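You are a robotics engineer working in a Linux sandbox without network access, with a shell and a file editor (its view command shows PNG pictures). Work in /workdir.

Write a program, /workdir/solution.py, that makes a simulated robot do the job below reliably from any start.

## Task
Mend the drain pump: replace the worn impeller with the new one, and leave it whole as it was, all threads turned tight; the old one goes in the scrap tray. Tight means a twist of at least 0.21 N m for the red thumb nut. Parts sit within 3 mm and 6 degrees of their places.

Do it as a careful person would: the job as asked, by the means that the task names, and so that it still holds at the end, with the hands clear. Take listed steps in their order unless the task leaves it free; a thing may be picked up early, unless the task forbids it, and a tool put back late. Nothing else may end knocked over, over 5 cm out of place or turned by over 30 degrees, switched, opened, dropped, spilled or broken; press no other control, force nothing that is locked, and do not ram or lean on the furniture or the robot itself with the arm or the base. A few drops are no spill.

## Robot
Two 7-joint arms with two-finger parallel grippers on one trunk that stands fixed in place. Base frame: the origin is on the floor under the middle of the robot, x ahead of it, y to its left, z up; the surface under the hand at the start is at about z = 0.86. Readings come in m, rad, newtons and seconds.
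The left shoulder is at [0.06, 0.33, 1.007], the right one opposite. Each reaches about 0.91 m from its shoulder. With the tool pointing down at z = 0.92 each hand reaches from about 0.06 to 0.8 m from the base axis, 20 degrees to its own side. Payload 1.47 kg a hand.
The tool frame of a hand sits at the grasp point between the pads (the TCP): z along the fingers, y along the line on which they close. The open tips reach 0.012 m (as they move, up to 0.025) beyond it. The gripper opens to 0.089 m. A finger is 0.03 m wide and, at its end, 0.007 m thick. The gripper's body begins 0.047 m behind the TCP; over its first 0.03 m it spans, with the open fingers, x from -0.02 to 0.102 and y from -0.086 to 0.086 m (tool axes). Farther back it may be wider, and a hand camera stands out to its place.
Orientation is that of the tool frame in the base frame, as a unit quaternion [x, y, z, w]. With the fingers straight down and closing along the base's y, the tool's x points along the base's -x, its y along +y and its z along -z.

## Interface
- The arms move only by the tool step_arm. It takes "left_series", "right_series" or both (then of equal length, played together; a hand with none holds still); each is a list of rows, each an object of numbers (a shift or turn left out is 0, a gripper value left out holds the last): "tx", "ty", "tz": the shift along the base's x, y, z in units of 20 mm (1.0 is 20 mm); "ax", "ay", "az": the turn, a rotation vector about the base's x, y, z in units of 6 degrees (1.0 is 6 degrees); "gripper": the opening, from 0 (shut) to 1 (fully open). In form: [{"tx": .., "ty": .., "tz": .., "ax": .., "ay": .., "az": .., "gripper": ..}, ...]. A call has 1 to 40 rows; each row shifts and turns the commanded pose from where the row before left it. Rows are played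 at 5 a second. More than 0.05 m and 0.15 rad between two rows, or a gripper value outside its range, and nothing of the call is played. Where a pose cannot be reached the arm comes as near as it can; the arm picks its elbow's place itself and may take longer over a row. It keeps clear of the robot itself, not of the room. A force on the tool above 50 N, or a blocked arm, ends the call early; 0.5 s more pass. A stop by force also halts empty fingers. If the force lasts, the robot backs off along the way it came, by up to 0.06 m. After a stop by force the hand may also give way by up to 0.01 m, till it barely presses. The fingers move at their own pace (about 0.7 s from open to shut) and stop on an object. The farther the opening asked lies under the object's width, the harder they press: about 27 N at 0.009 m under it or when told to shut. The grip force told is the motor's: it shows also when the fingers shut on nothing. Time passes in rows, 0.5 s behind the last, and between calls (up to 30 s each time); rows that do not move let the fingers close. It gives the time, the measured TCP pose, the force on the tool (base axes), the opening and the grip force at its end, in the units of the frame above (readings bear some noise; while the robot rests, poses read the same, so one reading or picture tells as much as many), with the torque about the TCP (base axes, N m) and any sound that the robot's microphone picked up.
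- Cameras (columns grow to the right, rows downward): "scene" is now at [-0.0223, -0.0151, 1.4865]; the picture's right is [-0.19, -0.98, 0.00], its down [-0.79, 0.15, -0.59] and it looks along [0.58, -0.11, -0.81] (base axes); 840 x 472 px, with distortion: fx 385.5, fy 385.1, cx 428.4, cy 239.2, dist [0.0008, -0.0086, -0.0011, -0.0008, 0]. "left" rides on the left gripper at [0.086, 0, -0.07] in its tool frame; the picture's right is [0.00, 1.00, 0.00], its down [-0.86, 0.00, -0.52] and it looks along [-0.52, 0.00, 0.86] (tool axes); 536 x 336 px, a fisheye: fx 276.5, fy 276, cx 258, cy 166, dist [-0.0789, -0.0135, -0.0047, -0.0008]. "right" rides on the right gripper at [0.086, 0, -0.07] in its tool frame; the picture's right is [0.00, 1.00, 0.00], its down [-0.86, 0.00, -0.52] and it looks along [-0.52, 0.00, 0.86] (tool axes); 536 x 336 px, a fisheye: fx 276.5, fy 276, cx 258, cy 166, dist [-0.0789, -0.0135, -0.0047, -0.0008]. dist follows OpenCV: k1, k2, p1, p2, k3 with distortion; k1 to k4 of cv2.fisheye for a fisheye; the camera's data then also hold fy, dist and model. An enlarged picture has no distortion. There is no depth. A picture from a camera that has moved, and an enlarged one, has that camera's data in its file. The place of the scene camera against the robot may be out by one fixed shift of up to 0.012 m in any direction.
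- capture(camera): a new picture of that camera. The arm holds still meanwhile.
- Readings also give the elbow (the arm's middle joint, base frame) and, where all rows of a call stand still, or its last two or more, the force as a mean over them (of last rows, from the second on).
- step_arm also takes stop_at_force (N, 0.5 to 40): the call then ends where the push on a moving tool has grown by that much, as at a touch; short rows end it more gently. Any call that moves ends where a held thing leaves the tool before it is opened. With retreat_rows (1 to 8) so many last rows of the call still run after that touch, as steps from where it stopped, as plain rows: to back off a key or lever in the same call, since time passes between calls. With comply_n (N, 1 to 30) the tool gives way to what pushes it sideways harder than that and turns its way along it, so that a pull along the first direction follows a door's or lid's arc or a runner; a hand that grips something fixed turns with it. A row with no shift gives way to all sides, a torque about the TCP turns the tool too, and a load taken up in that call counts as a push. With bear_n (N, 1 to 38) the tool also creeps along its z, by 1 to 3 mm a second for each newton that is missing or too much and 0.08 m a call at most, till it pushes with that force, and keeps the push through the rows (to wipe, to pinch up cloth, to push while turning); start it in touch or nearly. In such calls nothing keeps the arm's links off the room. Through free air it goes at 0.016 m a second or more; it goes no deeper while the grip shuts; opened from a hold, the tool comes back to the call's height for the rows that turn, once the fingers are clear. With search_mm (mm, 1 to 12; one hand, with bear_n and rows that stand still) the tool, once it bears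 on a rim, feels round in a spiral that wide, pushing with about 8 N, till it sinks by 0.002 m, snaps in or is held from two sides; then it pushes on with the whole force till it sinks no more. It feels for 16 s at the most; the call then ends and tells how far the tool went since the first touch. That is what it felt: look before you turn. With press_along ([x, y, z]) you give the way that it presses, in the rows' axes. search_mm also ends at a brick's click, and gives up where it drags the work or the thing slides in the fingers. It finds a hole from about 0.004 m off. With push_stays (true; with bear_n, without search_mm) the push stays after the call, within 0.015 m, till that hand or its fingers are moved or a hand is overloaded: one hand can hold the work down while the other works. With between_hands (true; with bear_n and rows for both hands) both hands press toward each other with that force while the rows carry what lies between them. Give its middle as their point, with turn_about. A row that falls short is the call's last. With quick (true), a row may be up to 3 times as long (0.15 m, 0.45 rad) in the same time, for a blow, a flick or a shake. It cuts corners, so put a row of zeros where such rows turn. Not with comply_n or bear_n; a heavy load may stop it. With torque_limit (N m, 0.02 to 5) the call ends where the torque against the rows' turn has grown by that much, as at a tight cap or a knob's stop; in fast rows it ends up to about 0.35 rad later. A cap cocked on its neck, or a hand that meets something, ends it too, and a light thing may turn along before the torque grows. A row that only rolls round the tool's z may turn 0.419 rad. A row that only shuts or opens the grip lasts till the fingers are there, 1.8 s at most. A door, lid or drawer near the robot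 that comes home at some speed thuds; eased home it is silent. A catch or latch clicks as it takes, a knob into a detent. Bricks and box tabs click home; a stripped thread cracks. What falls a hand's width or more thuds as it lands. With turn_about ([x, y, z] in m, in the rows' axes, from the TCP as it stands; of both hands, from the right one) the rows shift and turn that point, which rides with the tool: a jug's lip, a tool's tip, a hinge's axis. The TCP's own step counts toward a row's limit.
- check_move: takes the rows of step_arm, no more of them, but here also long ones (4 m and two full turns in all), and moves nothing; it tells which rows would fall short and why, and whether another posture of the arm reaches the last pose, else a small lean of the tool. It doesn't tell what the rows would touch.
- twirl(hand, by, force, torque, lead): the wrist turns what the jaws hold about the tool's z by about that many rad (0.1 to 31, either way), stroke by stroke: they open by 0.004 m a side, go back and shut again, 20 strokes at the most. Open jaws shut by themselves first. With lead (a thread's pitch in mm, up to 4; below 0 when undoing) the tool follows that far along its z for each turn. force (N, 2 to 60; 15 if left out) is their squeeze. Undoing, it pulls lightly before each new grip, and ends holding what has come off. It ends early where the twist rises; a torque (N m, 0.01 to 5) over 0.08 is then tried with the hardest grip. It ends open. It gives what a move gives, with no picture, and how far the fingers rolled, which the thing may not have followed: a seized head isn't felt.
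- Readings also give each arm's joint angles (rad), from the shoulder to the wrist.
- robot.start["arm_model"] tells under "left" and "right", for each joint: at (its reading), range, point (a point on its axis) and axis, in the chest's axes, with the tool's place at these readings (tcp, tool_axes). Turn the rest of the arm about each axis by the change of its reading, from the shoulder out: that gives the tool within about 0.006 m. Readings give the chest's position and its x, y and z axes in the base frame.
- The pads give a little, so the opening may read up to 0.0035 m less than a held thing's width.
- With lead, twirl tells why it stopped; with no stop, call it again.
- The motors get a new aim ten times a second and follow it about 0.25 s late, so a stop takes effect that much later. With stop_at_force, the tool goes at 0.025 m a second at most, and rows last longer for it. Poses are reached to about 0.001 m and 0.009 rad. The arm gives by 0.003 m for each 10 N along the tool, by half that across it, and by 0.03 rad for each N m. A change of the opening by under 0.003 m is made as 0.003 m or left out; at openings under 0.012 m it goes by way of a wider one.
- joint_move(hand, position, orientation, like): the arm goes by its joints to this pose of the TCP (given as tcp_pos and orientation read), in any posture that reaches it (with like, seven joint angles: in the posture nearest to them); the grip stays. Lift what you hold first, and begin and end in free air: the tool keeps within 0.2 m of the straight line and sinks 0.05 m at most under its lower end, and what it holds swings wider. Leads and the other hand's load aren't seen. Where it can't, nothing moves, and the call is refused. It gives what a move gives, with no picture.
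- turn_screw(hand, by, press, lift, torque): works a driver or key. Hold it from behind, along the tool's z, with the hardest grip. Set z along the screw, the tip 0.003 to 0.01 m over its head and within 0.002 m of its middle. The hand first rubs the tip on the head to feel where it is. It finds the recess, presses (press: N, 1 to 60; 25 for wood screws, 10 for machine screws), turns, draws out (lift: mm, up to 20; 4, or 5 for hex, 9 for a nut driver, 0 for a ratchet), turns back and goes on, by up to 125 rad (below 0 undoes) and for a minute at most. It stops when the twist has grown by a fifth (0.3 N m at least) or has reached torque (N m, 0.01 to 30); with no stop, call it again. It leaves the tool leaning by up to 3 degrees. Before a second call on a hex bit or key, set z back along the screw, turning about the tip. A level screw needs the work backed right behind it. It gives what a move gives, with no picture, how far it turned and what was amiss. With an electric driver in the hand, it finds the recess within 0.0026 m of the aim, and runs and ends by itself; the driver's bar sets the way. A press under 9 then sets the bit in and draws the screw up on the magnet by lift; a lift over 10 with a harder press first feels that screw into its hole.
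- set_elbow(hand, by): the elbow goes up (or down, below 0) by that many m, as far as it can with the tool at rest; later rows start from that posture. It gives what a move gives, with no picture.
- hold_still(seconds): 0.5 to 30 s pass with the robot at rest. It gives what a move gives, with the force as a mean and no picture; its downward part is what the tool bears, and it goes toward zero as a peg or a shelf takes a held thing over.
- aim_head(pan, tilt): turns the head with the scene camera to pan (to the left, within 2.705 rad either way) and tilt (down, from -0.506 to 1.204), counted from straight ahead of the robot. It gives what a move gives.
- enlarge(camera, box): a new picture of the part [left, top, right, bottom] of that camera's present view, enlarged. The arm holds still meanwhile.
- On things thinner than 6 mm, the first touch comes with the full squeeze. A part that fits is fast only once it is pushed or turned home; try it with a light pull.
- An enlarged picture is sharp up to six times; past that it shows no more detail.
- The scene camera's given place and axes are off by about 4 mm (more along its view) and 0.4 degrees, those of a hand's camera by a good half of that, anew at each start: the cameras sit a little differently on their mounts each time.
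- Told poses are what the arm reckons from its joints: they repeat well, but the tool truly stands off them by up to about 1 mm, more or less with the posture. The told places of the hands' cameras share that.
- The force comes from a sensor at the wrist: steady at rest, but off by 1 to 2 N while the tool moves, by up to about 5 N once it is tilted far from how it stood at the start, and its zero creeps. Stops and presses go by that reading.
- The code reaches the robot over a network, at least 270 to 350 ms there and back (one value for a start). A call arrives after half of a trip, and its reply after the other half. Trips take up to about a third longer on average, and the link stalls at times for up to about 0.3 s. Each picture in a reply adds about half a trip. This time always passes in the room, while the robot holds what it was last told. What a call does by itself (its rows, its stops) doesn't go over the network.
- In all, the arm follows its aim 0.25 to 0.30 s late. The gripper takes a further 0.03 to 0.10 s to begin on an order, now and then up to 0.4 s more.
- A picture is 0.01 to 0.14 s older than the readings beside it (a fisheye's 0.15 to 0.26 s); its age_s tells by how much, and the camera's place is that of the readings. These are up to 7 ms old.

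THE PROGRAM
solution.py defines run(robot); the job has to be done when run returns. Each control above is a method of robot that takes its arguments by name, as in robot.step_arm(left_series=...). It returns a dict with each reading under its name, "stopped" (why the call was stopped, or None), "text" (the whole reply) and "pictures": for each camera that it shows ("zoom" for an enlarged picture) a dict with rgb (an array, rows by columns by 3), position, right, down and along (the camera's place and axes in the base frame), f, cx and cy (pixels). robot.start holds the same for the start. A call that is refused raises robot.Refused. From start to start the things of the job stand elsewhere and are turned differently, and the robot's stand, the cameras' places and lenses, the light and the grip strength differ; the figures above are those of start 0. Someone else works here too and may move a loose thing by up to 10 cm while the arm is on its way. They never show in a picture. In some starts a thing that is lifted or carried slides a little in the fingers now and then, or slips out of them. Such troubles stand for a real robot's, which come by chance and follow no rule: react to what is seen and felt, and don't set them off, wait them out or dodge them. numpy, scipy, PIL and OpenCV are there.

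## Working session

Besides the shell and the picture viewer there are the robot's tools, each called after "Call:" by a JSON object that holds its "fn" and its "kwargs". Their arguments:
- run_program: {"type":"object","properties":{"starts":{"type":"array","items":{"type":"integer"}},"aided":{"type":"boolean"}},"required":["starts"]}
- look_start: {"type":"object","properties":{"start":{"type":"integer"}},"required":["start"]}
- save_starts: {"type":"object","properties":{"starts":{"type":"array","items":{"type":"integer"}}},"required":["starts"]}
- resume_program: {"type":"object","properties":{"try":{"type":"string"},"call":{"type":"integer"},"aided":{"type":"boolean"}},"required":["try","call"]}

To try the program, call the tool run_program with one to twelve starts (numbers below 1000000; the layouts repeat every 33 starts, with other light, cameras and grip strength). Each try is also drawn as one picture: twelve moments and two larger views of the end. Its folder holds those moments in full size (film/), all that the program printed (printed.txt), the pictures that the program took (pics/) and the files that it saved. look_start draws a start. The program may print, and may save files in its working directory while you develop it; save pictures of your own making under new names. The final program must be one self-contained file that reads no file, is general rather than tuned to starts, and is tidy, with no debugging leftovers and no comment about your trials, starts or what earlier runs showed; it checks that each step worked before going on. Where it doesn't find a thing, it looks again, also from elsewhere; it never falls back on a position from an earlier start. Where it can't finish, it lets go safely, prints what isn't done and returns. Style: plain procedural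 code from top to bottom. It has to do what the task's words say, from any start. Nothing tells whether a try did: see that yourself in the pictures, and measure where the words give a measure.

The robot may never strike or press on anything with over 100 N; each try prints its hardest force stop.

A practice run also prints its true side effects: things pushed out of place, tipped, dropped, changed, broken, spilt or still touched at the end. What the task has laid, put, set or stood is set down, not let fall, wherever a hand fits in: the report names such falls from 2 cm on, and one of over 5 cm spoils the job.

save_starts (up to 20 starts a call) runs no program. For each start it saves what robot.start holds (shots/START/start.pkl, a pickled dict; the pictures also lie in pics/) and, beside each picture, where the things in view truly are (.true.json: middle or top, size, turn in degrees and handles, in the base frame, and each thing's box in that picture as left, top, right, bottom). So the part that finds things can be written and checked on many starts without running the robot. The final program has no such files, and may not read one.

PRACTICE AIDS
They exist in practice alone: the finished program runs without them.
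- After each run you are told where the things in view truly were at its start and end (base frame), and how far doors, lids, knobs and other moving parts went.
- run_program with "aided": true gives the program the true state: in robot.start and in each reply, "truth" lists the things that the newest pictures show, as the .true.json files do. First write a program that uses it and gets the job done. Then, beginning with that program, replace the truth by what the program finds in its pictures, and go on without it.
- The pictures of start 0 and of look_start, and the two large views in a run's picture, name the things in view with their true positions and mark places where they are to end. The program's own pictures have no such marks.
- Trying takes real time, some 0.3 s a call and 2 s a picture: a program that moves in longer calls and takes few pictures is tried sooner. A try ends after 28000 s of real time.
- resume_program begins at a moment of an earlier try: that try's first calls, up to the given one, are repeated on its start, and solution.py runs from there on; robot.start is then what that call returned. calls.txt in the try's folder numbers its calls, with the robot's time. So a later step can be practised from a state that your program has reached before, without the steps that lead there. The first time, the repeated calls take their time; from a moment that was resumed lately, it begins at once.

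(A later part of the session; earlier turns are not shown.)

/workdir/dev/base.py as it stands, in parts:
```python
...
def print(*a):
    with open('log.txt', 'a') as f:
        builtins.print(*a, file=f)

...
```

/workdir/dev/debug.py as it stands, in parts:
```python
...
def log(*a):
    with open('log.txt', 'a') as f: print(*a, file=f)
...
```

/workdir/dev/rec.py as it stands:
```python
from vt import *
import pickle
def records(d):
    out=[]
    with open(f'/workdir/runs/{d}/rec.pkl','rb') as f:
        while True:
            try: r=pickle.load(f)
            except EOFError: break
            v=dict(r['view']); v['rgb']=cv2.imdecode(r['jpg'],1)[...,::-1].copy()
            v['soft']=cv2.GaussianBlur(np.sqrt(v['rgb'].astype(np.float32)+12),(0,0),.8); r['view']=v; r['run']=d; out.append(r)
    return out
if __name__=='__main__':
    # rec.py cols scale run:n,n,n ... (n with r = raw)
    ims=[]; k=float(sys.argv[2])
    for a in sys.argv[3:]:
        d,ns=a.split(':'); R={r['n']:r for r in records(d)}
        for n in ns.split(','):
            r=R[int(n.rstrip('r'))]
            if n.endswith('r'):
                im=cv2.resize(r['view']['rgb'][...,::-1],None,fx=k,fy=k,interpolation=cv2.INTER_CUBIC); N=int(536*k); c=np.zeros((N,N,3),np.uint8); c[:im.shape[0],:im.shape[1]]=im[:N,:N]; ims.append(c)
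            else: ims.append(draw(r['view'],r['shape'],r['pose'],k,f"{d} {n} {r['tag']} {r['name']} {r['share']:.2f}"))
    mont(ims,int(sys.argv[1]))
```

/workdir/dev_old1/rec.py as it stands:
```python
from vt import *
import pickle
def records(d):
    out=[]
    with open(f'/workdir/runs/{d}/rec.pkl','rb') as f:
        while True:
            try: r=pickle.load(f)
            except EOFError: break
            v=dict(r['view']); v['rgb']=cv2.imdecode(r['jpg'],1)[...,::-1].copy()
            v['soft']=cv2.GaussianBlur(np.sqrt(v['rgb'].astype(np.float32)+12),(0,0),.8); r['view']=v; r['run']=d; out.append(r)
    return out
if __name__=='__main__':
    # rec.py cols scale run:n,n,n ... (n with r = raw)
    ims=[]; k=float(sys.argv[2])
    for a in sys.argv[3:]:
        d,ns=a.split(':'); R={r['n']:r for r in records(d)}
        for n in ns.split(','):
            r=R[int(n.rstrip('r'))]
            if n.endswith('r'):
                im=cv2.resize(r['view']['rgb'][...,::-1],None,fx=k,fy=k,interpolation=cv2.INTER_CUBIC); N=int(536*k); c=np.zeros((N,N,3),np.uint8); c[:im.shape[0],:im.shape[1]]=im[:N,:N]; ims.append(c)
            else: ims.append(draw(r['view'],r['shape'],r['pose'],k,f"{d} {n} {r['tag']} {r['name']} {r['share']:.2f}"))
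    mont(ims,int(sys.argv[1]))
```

Call:
{"fn": "run_program", "kwargs": {"starts": [67,69,71,72,73,74,78,79,81,82,85,90], "aided": true}}

```text
start 67: the program ran to its end; ended at 3284 s after 1385 calls; force stops 0; side effects: drain impeller is still touched; picture: runs/027_start67/film.png
truly, at the start (base frame, m): drain pump motor middle [0.385, -0.021, 0.934], turned -97.0 degrees; new impeller middle [0.401, 0.239, 0.877], turned 100.0 degrees; pump cover middle [0.374, -0.02, 0.976], turned -97.0 degrees; red thumb nut middle [0.392, 0.031, 0.995], turned -97.0 degrees; red thumb nut middle [0.378, -0.074, 0.995], turned -97.0 degrees; drain scrap top [0.535, 0.21, 0.864], turned 90.0 degrees; spares dish middle [0.401, 0.239, 0.866], turned 100.0 degrees; pump leaflet middle [0.439, -0.392, 0.993], turned -89.0 degrees; scrap tray middle [0.535, 0.21, 0.866], turned 90.0 degrees; button back middle [0.629, 0.129, 0.862], turned 90.0 degrees; button back middle [0.618, 0.084, 0.862], turned 90.0 degrees; button back middle [0.626, -0.006, 0.862], turned 90.0 degrees
truly, at the end (base frame, m): drain pump motor middle [0.406, -0.006, 0.934], turned -79.0 degrees; new impeller middle [0.481, 0.09, 1.062], turned 168.0 degrees; lint strainer middle [0.388, 0.111, 0.883], turned -72.0 degrees; pump cover middle [0.506, -0.046, 0.898], turned -77.0 degrees; red thumb nut middle [0.444, 0.116, 0.868], turned -15.0 degrees; red thumb nut middle [0.341, 0.148, 0.868], turned -35.0 degrees; worn impeller middle [0.537, 0.209, 0.877], turned 175.0 degrees; drain scrap top [0.535, 0.21, 0.864], turned 90.0 degrees; scrap tray middle [0.535, 0.21, 0.866], turned 90.0 degrees; button back middle [0.618, 0.084, 0.862], turned 90.0 degrees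; button back middle [0.629, 0.129, 0.862], turned 90.0 degrees; spares dish middle [0.401, 0.239, 0.866], turned 100.0 degrees; button back middle [0.647, 0.051, 0.862], turned 90.0 degrees; button back middle [0.626, -0.006, 0.862], turned 90.0 degrees; cloth button shell middle [0.672, 0.102, 0.862], turned 90.0 degrees; cloth button shell middle [0.681, 0.017, 0.862], turned 90.0 degrees
truly, parts that move: button press ram slides from 0 (shut) to 92 (open) mm: -0 at the start, -0 to -0 on the way, -0 at the end
fit the new impeller: the new impeller does not go into its place
fit the new impeller: the new impeller does not go into its place
fit the new impeller: the new impeller does not go into its place
fit the new impeller: the new impeller does not go into its place
fit the new impeller: the new impeller does not go into its place
Not done: fit the new impeller; put back the strainer; put back the cover; screw on the first nut; screw on the second nut; tighten the nuts
clear the hands: the new impeller does not come to stand there
clear the hands: there is no free place for the new impeller
clear the hands: there is no free place for the new impeller
clear the hands: there is no free place for the new impeller
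clear the hands: there is no free place for the new impeller

start 69: the program ran to its end; ended at 2985 s after 1363 calls; force stops 0; side effects: none; picture: runs/027_start69/film.png
truly, at the start (base frame, m): drain pump motor middle [0.393, -0.143, 0.934], turned -98.0 degrees; new impeller middle [0.35, 0.062, 0.877], turned 84.0 degrees; pump cover middle [0.382, -0.142, 0.976], turned -98.0 degrees; red thumb nut middle [0.4, -0.091, 0.995], turned -98.0 degrees; red thumb nut middle [0.385, -0.196, 0.995], turned -98.0 degrees; drain scrap top [0.485, 0.16, 0.864], turned 90.0 degrees; pump leaflet middle [0.386, -0.51, 0.993], turned -90.0 degrees; spares dish middle [0.35, 0.062, 0.866], turned 84.0 degrees; scrap tray middle [0.485, 0.16, 0.866], turned 90.0 degrees; measuring jug middle [0.63, -0.51, 0.932], turned -120.0 degrees; red thread spool middle [0.63, -0.28, 0.885], turned 90.0 degrees; button back middle [0.579, 0.079, 0.862], turned 90.0 degrees; button back middle [0.568, 0.034, 0.862], turned 90.0 degrees; red thread spool middle [0.645, -0.325, 0.885], turned 90.0 degrees; softener bottle cap middle [0.77, -0.435, 1.03], turned -100.0 degrees; silver bangle middle [0.6, 0.19, 0.864], turned 90.0 degrees
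truly, at the end (base frame, m): drain pump motor middle [0.388, -0.148, 0.934], turned -97.0 degrees; new impeller middle [0.453, -0.011, 0.873], turned 63.0 degrees; lint strainer middle [0.34, 0.18, 0.883], turned -74.0 degrees; pump cover middle [0.531, -0.193, 0.898], turned -64.0 degrees; red thumb nut middle [0.516, -0.084, 0.868], turned -17.0 degrees; red thumb nut middle [0.516, -0.02, 0.868], turned -59.0 degrees; worn impeller middle [0.486, 0.161, 0.877], turned 164.0 degrees; drain scrap top [0.485, 0.16, 0.864], turned 90.0 degrees; pump leaflet middle [0.386, -0.51, 0.993], turned -90.0 degrees
truly, parts that move: button press ram slides from 0 (shut) to 92 (open) mm: -0 at the start, -0 to -0 on the way, -0 at the end; bobbin winder power switch turns from 0 (shut) to 50 (open) degrees: -0 at the start, -0 to -0 on the way, -0 at the end
fit the new impeller: the new impeller does not go into its place
fit the new impeller: the new impeller does not go into its place
fit the new impeller: the new impeller does not go into its place
fit the new impeller: the new impeller does not go into its place
fit the new impeller: the new impeller does not go into its place
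Not done: fit the new impeller; put back the strainer; put back the cover; screw on the first nut; screw on the second nut; tighten the nuts

start 71: the program ran to its end; ended at 3081 s after 1389 calls; force stops 0; side effects: none; picture: runs/027_start71/film.png
truly, at the start (base frame, m): drain pump motor middle [0.465, -0.065, 0.934], turned -121.0 degrees; new impeller middle [0.397, 0.138, 0.877], turned 100.0 degrees; pump cover middle [0.456, -0.059, 0.976], turned -121.0 degrees; red thumb nut middle [0.493, -0.02, 0.995], turned -121.0 degrees; red thumb nut middle [0.438, -0.11, 0.995], turned -121.0 degrees; drain scrap top [0.535, 0.11, 0.864], turned 90.0 degrees; spares dish middle [0.397, 0.138, 0.866], turned 100.0 degrees; scrap tray middle [0.535, 0.11, 0.866], turned 90.0 degrees; button back middle [0.629, 0.029, 0.862], turned 90.0 degrees; silver bangle middle [0.65, 0.14, 0.864], turned 90.0 degrees; button back middle [0.618, -0.016, 0.862], turned 90.0 degrees; folded glasses middle [0.65, 0.28, 0.881], turned -100.0 degrees; button back middle [0.626, -0.106, 0.862], turned 90.0 degrees
truly, at the end (base frame, m): drain pump motor middle [0.446, -0.073, 0.934], turned -117.0 degrees; new impeller middle [0.357, 0.028, 0.873], turned 167.0 degrees; lint strainer middle [0.405, -0.189, 0.883], turned -163.0 degrees; pump cover middle [0.566, -0.165, 0.898], turned -41.0 degrees; red thumb nut middle [0.35, -0.149, 0.868], turned -124.0 degrees; red thumb nut middle [0.349, -0.221, 0.868], turned -1.0 degrees; worn impeller middle [0.535, 0.108, 0.877], turned -136.0 degrees; drain scrap top [0.535, 0.11, 0.864], turned 90.0 degrees; pump leaflet middle [0.421, -0.517, 0.993], turned -92.0 degrees
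truly, parts that move: button press ram slides from 0 (shut) to 92 (open) mm: -0 at the start, -0 to -0 on the way, -0 at the end
fit the new impeller: the new impeller does not go into its place
fit the new impeller: the new impeller does not go into its place
fit the new impeller: the new impeller does not go into its place
fit the new impeller: the new impeller does not go into its place
fit the new impeller: the new impeller does not go into its place
Not done: fit the new impeller; put back the strainer; put back the cover; screw on the first nut; screw on the second nut; tighten the nuts

start 72: the program ran to its end; ended at 411 s after 176 calls; force stops 0; side effects: none; picture: runs/027_start72/film.png
truly, at the start (base frame, m): drain pump motor middle [0.425, -0.068, 0.934], turned -83.0 degrees; new impeller middle [0.308, 0.202, 0.877], turned 84.0 degrees; pump cover middle [0.414, -0.07, 0.976], turned -83.0 degrees; red thumb nut middle [0.418, -0.016, 0.995], turned -83.0 degrees; red thumb nut middle [0.432, -0.121, 0.995], turned -83.0 degrees; drain scrap top [0.435, 0.16, 0.864], turned 90.0 degrees; spares dish middle [0.308, 0.202, 0.866], turned 84.0 degrees; scrap tray middle [0.435, 0.16, 0.866], turned 90.0 degrees; button back middle [0.529, 0.079, 0.862], turned 90.0 degrees; silver bangle middle [0.55, 0.19, 0.864], turned 90.0 degrees; button back middle [0.518, 0.034, 0.862], turned 90.0 degrees; folded glasses middle [0.55, 0.33, 0.881], turned -100.0 degrees; cloth button shell middle [0.588, 0.098, 0.862], turned 90.0 degrees; cloth button shell middle [0.572, 0.052, 0.862], turned 90.0 degrees; button back middle [0.547, 0.001, 0.862], turned 90.0 degrees; button press ram middle [0.73, -0.02, 1.123], slid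 to -0.0 (shut 0.0, open 0.092)
truly, at the end (base frame, m): drain pump motor middle [0.425, -0.068, 0.934], turned -83.0 degrees; new impeller middle [0.308, 0.202, 0.877], turned 84.0 degrees; lint strainer middle [0.3, 0.013, 0.883], turned -81.0 degrees; pump cover middle [0.277, -0.124, 0.898], turned -37.0 degrees; red thumb nut middle [0.437, -0.203, 0.868], turned -106.0 degrees; red thumb nut middle [0.531, -0.163, 0.868], turned -32.0 degrees; worn impeller middle [0.435, 0.161, 0.877], turned 161.0 degrees; drain scrap top [0.435, 0.16, 0.864], turned 90.0 degrees; spares dish middle [0.308, 0.202, 0.866], turned 84.0 degrees; scrap tray middle [0.435, 0.16, 0.866], turned 90.0 degrees; ironing press dial middle [0.469, 0.66, 0.893], turned to 0.0 degrees (shut 0.0, open 150.0); silver bangle middle [0.55, 0.19, 0.864], turned 90.0 degrees; button back middle [0.529, 0.079, 0.862], turned 90.0 degrees; folded glasses middle [0.55, 0.33, 0.881], turned -100.0 degrees; button back middle [0.518, 0.034, 0.862], turned 90.0 degrees
truly, parts that move: button press ram slides from 0 (shut) to 92 (open) mm: -0 at the start, -0 to -0 on the way, -0 at the end; ironing press dial turns from 0 (shut) to 150 (open) degrees: 0 at the start, 0 to 0 on the way, 0 at the end; bobbin winder power switch turns from 0 (shut) to 50 (open) degrees: -0 at the start, -0 to -0 on the way, -0 at the end
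fit the new impeller: the right hand did not get where it should
fit the new impeller: the right hand did not get where it should
fit the new impeller: the right hand did not get where it should
fit the new impeller: the right hand did not get where it should
fit the new impeller: the right hand did not get where it should
Not done: fit the new impeller; put back the strainer; put back the cover; screw on the first nut; screw on the second nut; tighten the nuts

start 73: the program ran to its end; ended at 935 s after 402 calls; force stops 0; side effects: none; picture: runs/027_start73/film.png
truly, at the start (base frame, m): drain pump motor middle [0.47, -0.068, 0.934], turned -81.0 degrees; new impeller middle [0.379, 0.128, 0.877], turned 83.0 degrees; pump cover middle [0.459, -0.069, 0.976], turned -81.0 degrees; red thumb nut middle [0.461, -0.015, 0.995], turned -81.0 degrees; red thumb nut middle [0.478, -0.12, 0.995], turned -81.0 degrees; drain scrap top [0.535, 0.11, 0.864], turned 90.0 degrees; spares dish middle [0.379, 0.128, 0.866], turned 83.0 degrees; scrap tray middle [0.535, 0.11, 0.866], turned 90.0 degrees; pump leaflet middle [0.432, -0.505, 0.993], turned -87.0 degrees; silver bangle middle [0.65, 0.14, 0.864], turned 90.0 degrees; folded glasses middle [0.65, 0.28, 0.881], turned -100.0 degrees; button back middle [0.629, 0.029, 0.862], turned 90.0 degrees; button back middle [0.626, -0.106, 0.862], turned 90.0 degrees; button back middle [0.618, -0.016, 0.862], turned 90.0 degrees
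truly, at the end (base frame, m): drain pump motor middle [0.468, -0.069, 0.934], turned -81.0 degrees; new impeller middle [0.468, -0.069, 0.943], turned 98.0 degrees; lint strainer middle [0.388, -0.188, 0.883], turned -162.0 degrees; pump cover middle [0.586, -0.183, 0.898], turned -75.0 degrees; red thumb nut middle [0.587, -0.068, 0.868], turned -43.0 degrees; red thumb nut middle [0.348, -0.133, 0.868], turned 87.0 degrees; worn impeller middle [0.535, 0.109, 0.877], turned 160.0 degrees; drain scrap top [0.535, 0.11, 0.864], turned 90.0 degrees; pump leaflet middle [0.432, -0.505, 0.993], turned -87.0 degrees
truly, parts that move: button press ram slides from 0 (shut) to 92 (open) mm: -0 at the start, -0 to -0 on the way, -0 at the end

start 74: the program ran to its end; ended at 3012 s after 1359 calls; force stops 5, the hardest at 59 N; side effects: none; picture: runs/027_start74/film.png
truly, at the start (base frame, m): drain pump motor middle [0.445, -0.111, 0.934], turned -126.0 degrees; new impeller middle [0.391, 0.132, 0.877], turned 84.0 degrees; pump cover middle [0.436, -0.104, 0.976], turned -126.0 degrees; red thumb nut middle [0.476, -0.068, 0.995], turned -126.0 degrees; red thumb nut middle [0.414, -0.154, 0.995], turned -126.0 degrees; drain scrap top [0.535, 0.11, 0.864], turned 90.0 degrees; spares dish middle [0.391, 0.132, 0.866], turned 84.0 degrees; scrap tray middle [0.535, 0.11, 0.866], turned 90.0 degrees; button back middle [0.629, 0.029, 0.862], turned 90.0 degrees; silver bangle middle [0.65, 0.14, 0.864], turned 90.0 degrees; button back middle [0.618, -0.016, 0.862], turned 90.0 degrees; pump leaflet middle [0.457, -0.523, 0.993], turned -88.0 degrees; folded glasses middle [0.65, 0.28, 0.881], turned -100.0 degrees; cloth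 button shell middle [0.672, 0.002, 0.862], turned 90.0 degrees; button back middle [0.647, -0.049, 0.862], turned 90.0 degrees; cloth button shell middle [0.688, 0.048, 0.862], turned 90.0 degrees
truly, at the end (base frame, m): drain pump motor middle [0.44, -0.116, 0.934], turned -122.0 degrees; new impeller middle [0.389, 0.027, 0.873], turned 65.0 degrees; lint strainer middle [0.356, -0.228, 0.883], turned -125.0 degrees; pump cover middle [0.569, -0.174, 0.898], turned -83.0 degrees; red thumb nut middle [0.357, -0.03, 0.868], turned 57.0 degrees; red thumb nut middle [0.548, -0.013, 0.868], turned -49.0 degrees; worn impeller middle [0.535, 0.111, 0.877], turned 161.0 degrees; drain scrap top [0.535, 0.11, 0.864], turned 90.0 degrees; pump leaflet middle [0.457, -0.523, 0.993], turned -88.0 degrees
truly, parts that move: button press ram slides from 0 (shut) to 92 (open) mm: -0 at the start, -0 to -0 on the way, -0 at the end
fit the new impeller: the new impeller does not go into its place
fit the new impeller: the new impeller does not go into its place
fit the new impeller: the new impeller does not go into its place
fit the new impeller: the new impeller does not go into its place
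fit the new impeller: the new impeller does not go into its place
Not done: fit the new impeller; put back the strainer; put back the cover; screw on the first nut; screw on the second nut; tighten the nuts

start 78: the program ran to its end; ended at 3001 s after 1421 calls; force stops 0; side effects: none; picture: runs/027_start78/film.png
truly, at the start (base frame, m): drain pump motor middle [0.523, -0.169, 0.934], turned -80.0 degrees; new impeller middle [0.394, 0.041, 0.877], turned 88.0 degrees; pump cover middle [0.512, -0.171, 0.976], turned -80.0 degrees; red thumb nut middle [0.514, -0.117, 0.995], turned -80.0 degrees; red thumb nut middle [0.532, -0.221, 0.995], turned -80.0 degrees; drain scrap top [0.535, 0.06, 0.864], turned 90.0 degrees; spares dish middle [0.394, 0.041, 0.866], turned 88.0 degrees; scrap tray middle [0.535, 0.06, 0.866], turned 90.0 degrees; button back middle [0.629, -0.021, 0.862], turned 90.0 degrees; button back middle [0.618, -0.066, 0.862], turned 90.0 degrees; silver bangle middle [0.65, 0.09, 0.864], turned 90.0 degrees
truly, at the end (base frame, m): drain pump motor middle [0.52, -0.171, 0.934], turned -80.0 degrees; new impeller middle [0.381, 0.156, 0.873], turned 80.0 degrees; lint strainer middle [0.398, -0.092, 0.883], turned -80.0 degrees; pump cover middle [0.376, -0.222, 0.898], turned -30.0 degrees; red thumb nut middle [0.444, -0.292, 0.868], turned -50.0 degrees; red thumb nut middle [0.357, -0.315, 0.868], turned 61.0 degrees; worn impeller middle [0.535, 0.063, 0.877], turned 163.0 degrees; drain scrap top [0.535, 0.06, 0.864], turned 90.0 degrees; pump leaflet middle [0.432, -0.598, 0.993], turned -85.0 degrees
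truly, parts that move: button press ram slides from 0 (shut) to 92 (open) mm: -0 at the start, -0 to -0 on the way, -0 at the end
put the worn impeller in the tray: the worn impeller does not come to stand there
fit the new impeller: the new impeller does not go into its place
fit the new impeller: the new impeller does not go into its place
fit the new impeller: the new impeller does not go into its place
fit the new impeller: the new impeller does not go into its place
fit the new impeller: the new impeller does not go into its place
Not done: fit the new impeller; put back the strainer; put back the cover; screw on the first nut; screw on the second nut; tighten the nuts

start 79: the program ran to its end; ended at 407 s after 172 calls; force stops 0; side effects: none; picture: runs/027_start79/film.png
truly, at the start (base frame, m): drain pump motor middle [0.459, -0.028, 0.934], turned -77.0 degrees; new impeller middle [0.355, 0.154, 0.877], turned 95.0 degrees; pump cover middle [0.448, -0.03, 0.976], turned -77.0 degrees; red thumb nut middle [0.447, 0.024, 0.995], turned -77.0 degrees; red thumb nut middle [0.471, -0.08, 0.995], turned -77.0 degrees; drain scrap top [0.485, 0.21, 0.864], turned 90.0 degrees; pump leaflet middle [0.408, -0.39, 0.993], turned -95.0 degrees; spares dish middle [0.355, 0.154, 0.866], turned 95.0 degrees; scrap tray middle [0.485, 0.21, 0.866], turned 90.0 degrees; button back middle [0.576, -0.006, 0.862], turned 90.0 degrees; red thread spool middle [0.63, -0.23, 0.885], turned 90.0 degrees; empty bobbin middle [0.64, -0.135, 0.866], turned 90.0 degrees; empty bobbin middle [0.64, -0.17, 0.866], turned 90.0 degrees; empty bobbin middle [0.64, -0.1, 0.866], turned 90.0 degrees
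truly, at the end (base frame, m): drain pump motor middle [0.459, -0.028, 0.934], turned -77.0 degrees; new impeller middle [0.355, 0.154, 0.877], turned 95.0 degrees; lint strainer middle [0.349, 0.044, 0.883], turned -13.0 degrees; pump cover middle [0.322, -0.102, 0.898], turned -18.0 degrees; red thumb nut middle [0.341, -0.011, 0.868], turned 130.0 degrees; red thumb nut middle [0.292, 0.051, 0.868], turned -72.0 degrees; worn impeller middle [0.295, 0.001, 0.873], turned -80.0 degrees; drain scrap top [0.485, 0.21, 0.864], turned 90.0 degrees; pump leaflet middle [0.408, -0.39, 0.993], turned -95.0 degrees
truly, parts that move: button press ram slides from 0 (shut) to 92 (open) mm: -0 at the start, -0 to -0 on the way, -0 at the end
put the worn impeller in the tray: the tray is out of reach
put the worn impeller in the tray: the tray is out of reach
put the worn impeller in the tray: the tray is out of reach
put the worn impeller in the tray: the tray is out of reach
put the worn impeller in the tray: the tray is out of reach
Not done: put the worn impeller in the tray; fit the new impeller; put back the strainer; put back the cover; screw on the first nut; screw on the second nut; tighten the nuts

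start 81: the program ran to its end; ended at 1722 s after 778 calls; force stops 0; side effects: none; picture: runs/027_start81/film.png
truly, at the start (base frame, m): drain pump motor middle [0.545, -0.082, 0.934], turned -131.0 degrees; new impeller middle [0.453, 0.144, 0.877], turned 101.0 degrees; pump cover middle [0.537, -0.074, 0.976], turned -131.0 degrees; red thumb nut middle [0.58, -0.041, 0.995], turned -131.0 degrees; red thumb nut middle [0.51, -0.122, 0.995], turned -131.0 degrees; drain scrap top [0.585, 0.16, 0.864], turned 90.0 degrees; spares dish middle [0.453, 0.144, 0.866], turned 101.0 degrees; scrap tray middle [0.585, 0.16, 0.866], turned 90.0 degrees; pump leaflet middle [0.5, -0.498, 0.993], turned -83.0 degrees
truly, at the end (base frame, m): drain pump motor middle [0.54, -0.084, 0.934], turned -130.0 degrees; new impeller middle [0.541, -0.07, 0.954], turned -175.0 degrees; lint strainer middle [0.476, 0.012, 0.883], turned -6.0 degrees; pump cover middle [0.417, -0.197, 0.898], turned -90.0 degrees; red thumb nut middle [0.412, 0.036, 0.868], turned -34.0 degrees; red thumb nut middle [0.404, -0.101, 0.868], turned 17.0 degrees; worn impeller middle [0.58, 0.158, 0.877], turned 171.0 degrees; drain scrap top [0.585, 0.16, 0.864], turned 90.0 degrees; pump leaflet middle [0.5, -0.498, 0.993], turned -83.0 degrees
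truly, parts that move: button press ram slides from 0 (shut) to 92 (open) mm: -0 at the start, -0 to -0 on the way, -0 at the end
fit the new impeller: the new impeller does not go into its place
fit the new impeller: the new impeller does not go into its place
fit the new impeller: the new impeller slipped out of the fingers
fit the new impeller: there is no room for the gripper
fit the new impeller: there is no room for the gripper
Not done: fit the new impeller; put back the strainer; put back the cover; screw on the first nut; screw on the second nut; tighten the nuts

start 82: the program ran to its end; ended at 837 s after 371 calls; force stops 0; side effects: none; picture: runs/027_start82/film.png
truly, at the start (base frame, m): drain pump motor middle [0.406, -0.114, 0.934], turned -39.0 degrees; new impeller middle [0.34, 0.137, 0.877], turned 95.0 degrees; pump cover middle [0.399, -0.122, 0.976], turned -39.0 degrees; red thumb nut middle [0.365, -0.08, 0.995], turned -39.0 degrees; red thumb nut middle [0.447, -0.147, 0.995], turned -39.0 degrees; drain scrap top [0.485, 0.11, 0.864], turned 90.0 degrees; pump leaflet middle [0.404, -0.467, 0.993], turned -94.0 degrees; spares dish middle [0.34, 0.137, 0.866], turned 95.0 degrees; scrap tray middle [0.485, 0.11, 0.866], turned 90.0 degrees; button back middle [0.576, -0.106, 0.862], turned 90.0 degrees
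truly, at the end (base frame, m): drain pump motor middle [0.401, -0.114, 0.934], turned -40.0 degrees; new impeller middle [0.401, -0.114, 0.943], turned 142.0 degrees; lint strainer middle [0.532, -0.067, 0.883], turned -106.0 degrees; pump cover middle [0.309, 0.003, 0.898], turned -37.0 degrees; red thumb nut middle [0.411, 0.012, 0.868], turned 65.0 degrees; red thumb nut middle [0.3, -0.18, 0.868], turned 97.0 degrees; worn impeller middle [0.485, 0.11, 0.877], turned 148.0 degrees; drain scrap top [0.485, 0.11, 0.864], turned 90.0 degrees; pump leaflet middle [0.404, -0.467, 0.993], turned -94.0 degrees; ironing press dial middle [0.519, 0.61, 0.893], turned to -0.0 degrees (shut 0.0, open 150.0)
truly, parts that move: ironing press dial turns from 0 (shut) to 150 (open) degrees: -0 at the start, -0 to -0 on the way, -0 at the end; button press ram slides from 0 (shut) to 92 (open) mm: -0 at the start, -0 to -0 on the way, -0 at the end

start 85: the program ran to its end; ended at 3100 s after 1432 calls; force stops 0; side effects: none; picture: runs/027_start85/film.png
truly, at the start (base frame, m): drain pump motor middle [0.548, -0.065, 0.934], turned -84.0 degrees; new impeller middle [0.557, 0.281, 0.877], turned 99.0 degrees; pump cover middle [0.537, -0.066, 0.976], turned -84.0 degrees; red thumb nut middle [0.542, -0.013, 0.995], turned -84.0 degrees; red thumb nut middle [0.554, -0.118, 0.995], turned -84.0 degrees; drain scrap top [0.586, 0.12, 0.864], turned 82.0 degrees; pump leaflet middle [0.501, -0.406, 0.993], turned -89.0 degrees; scrap tray middle [0.586, 0.12, 0.866], turned 82.0 degrees
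truly, at the end (base frame, m): drain pump motor middle [0.538, -0.073, 0.934], turned -81.0 degrees; new impeller middle [0.396, 0.084, 0.873], turned -126.0 degrees; lint strainer middle [0.436, 0.02, 0.883], turned -82.0 degrees; pump cover middle [0.415, -0.111, 0.898], turned 13.0 degrees; red thumb nut middle [0.444, 0.115, 0.868], turned 12.0 degrees; red thumb nut middle [0.396, 0.147, 0.868], turned -21.0 degrees; worn impeller middle [0.586, 0.119, 0.877], turned -37.0 degrees; drain scrap top [0.586, 0.12, 0.864], turned 82.0 degrees; pump leaflet middle [0.501, -0.406, 0.993], turned -89.0 degrees
truly, parts that move: button press ram slides from 0 (shut) to 92 (open) mm: -0 at the start, -0 to -0 on the way, -0 at the end; ultrasonic cleaner start button slides from 0 (shut) to 3 (open) mm: -0 at the start, -0 to -0 on the way, -0 at the end
fit the new impeller: the new impeller does not go into its place
fit the new impeller: the new impeller does not go into its place
fit the new impeller: the new impeller does not go into its place
fit the new impeller: the new impeller does not go into its place
fit the new impeller: the new impeller does not go into its place
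Not done: fit the new impeller; put back the strainer; put back the cover; screw on the first nut; screw on the second nut; tighten the nuts

start 90: the program ran to its end; ended at 1215 s after 344 calls; force stops 0; side effects: none; picture: runs/027_start90/film.png
truly, at the start (base frame, m): drain pump motor middle [0.459, -0.056, 0.934], turned -124.0 degrees; new impeller middle [0.399, 0.251, 0.877], turned 87.0 degrees; pump cover middle [0.45, -0.05, 0.976], turned -124.0 degrees; red thumb nut middle [0.489, -0.013, 0.995], turned -124.0 degrees; red thumb nut middle [0.429, -0.1, 0.995], turned -124.0 degrees; drain scrap top [0.535, 0.21, 0.864], turned 90.0 degrees; spares dish middle [0.399, 0.251, 0.866], turned 87.0 degrees; pump leaflet middle [0.439, -0.4, 0.993], turned -83.0 degrees; scrap tray middle [0.535, 0.21, 0.866], turned 90.0 degrees
truly, at the end (base frame, m): drain pump motor middle [0.458, -0.056, 0.934], turned -124.0 degrees; new impeller middle [0.399, 0.251, 0.877], turned 87.0 degrees; lint strainer middle [0.458, -0.056, 0.953], turned -124.0 degrees; pump cover middle [0.449, -0.051, 1.004], turned -128.0 degrees; red thumb nut middle [0.412, 0.148, 0.868], turned -29.0 degrees; red thumb nut middle [0.436, 0.1, 0.868], turned -180.0 degrees; worn impeller middle [0.458, -0.056, 0.943], turned -124.0 degrees; drain scrap top [0.535, 0.21, 0.864], turned 90.0 degrees; pump leaflet middle [0.439, -0.4, 0.993], turned -83.0 degrees
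truly, parts that move: button press ram slides from 0 (shut) to 92 (open) mm: -0 at the start, -0 to -0 on the way, -0 at the end
take off the cover: the cover slipped out of the fingers
With the cover in it, the pump is not where it seems to be
take off the cover: the cover is not to be found
With the cover in it, the pump is not where it seems to be
take off the cover: the cover is not to be found
With the cover in it, the pump is not where it seems to be
take off the cover: the cover is not to be found
With the cover in it, the pump is not to be found
take off the cover: the cover is not to be found
Not done: take off the cover; take off the strainer; put the worn impeller in the tray; fit the new impeller; put back the strainer; put back the cover; screw on the first nut; screw on the second nut; tighten the nuts
```

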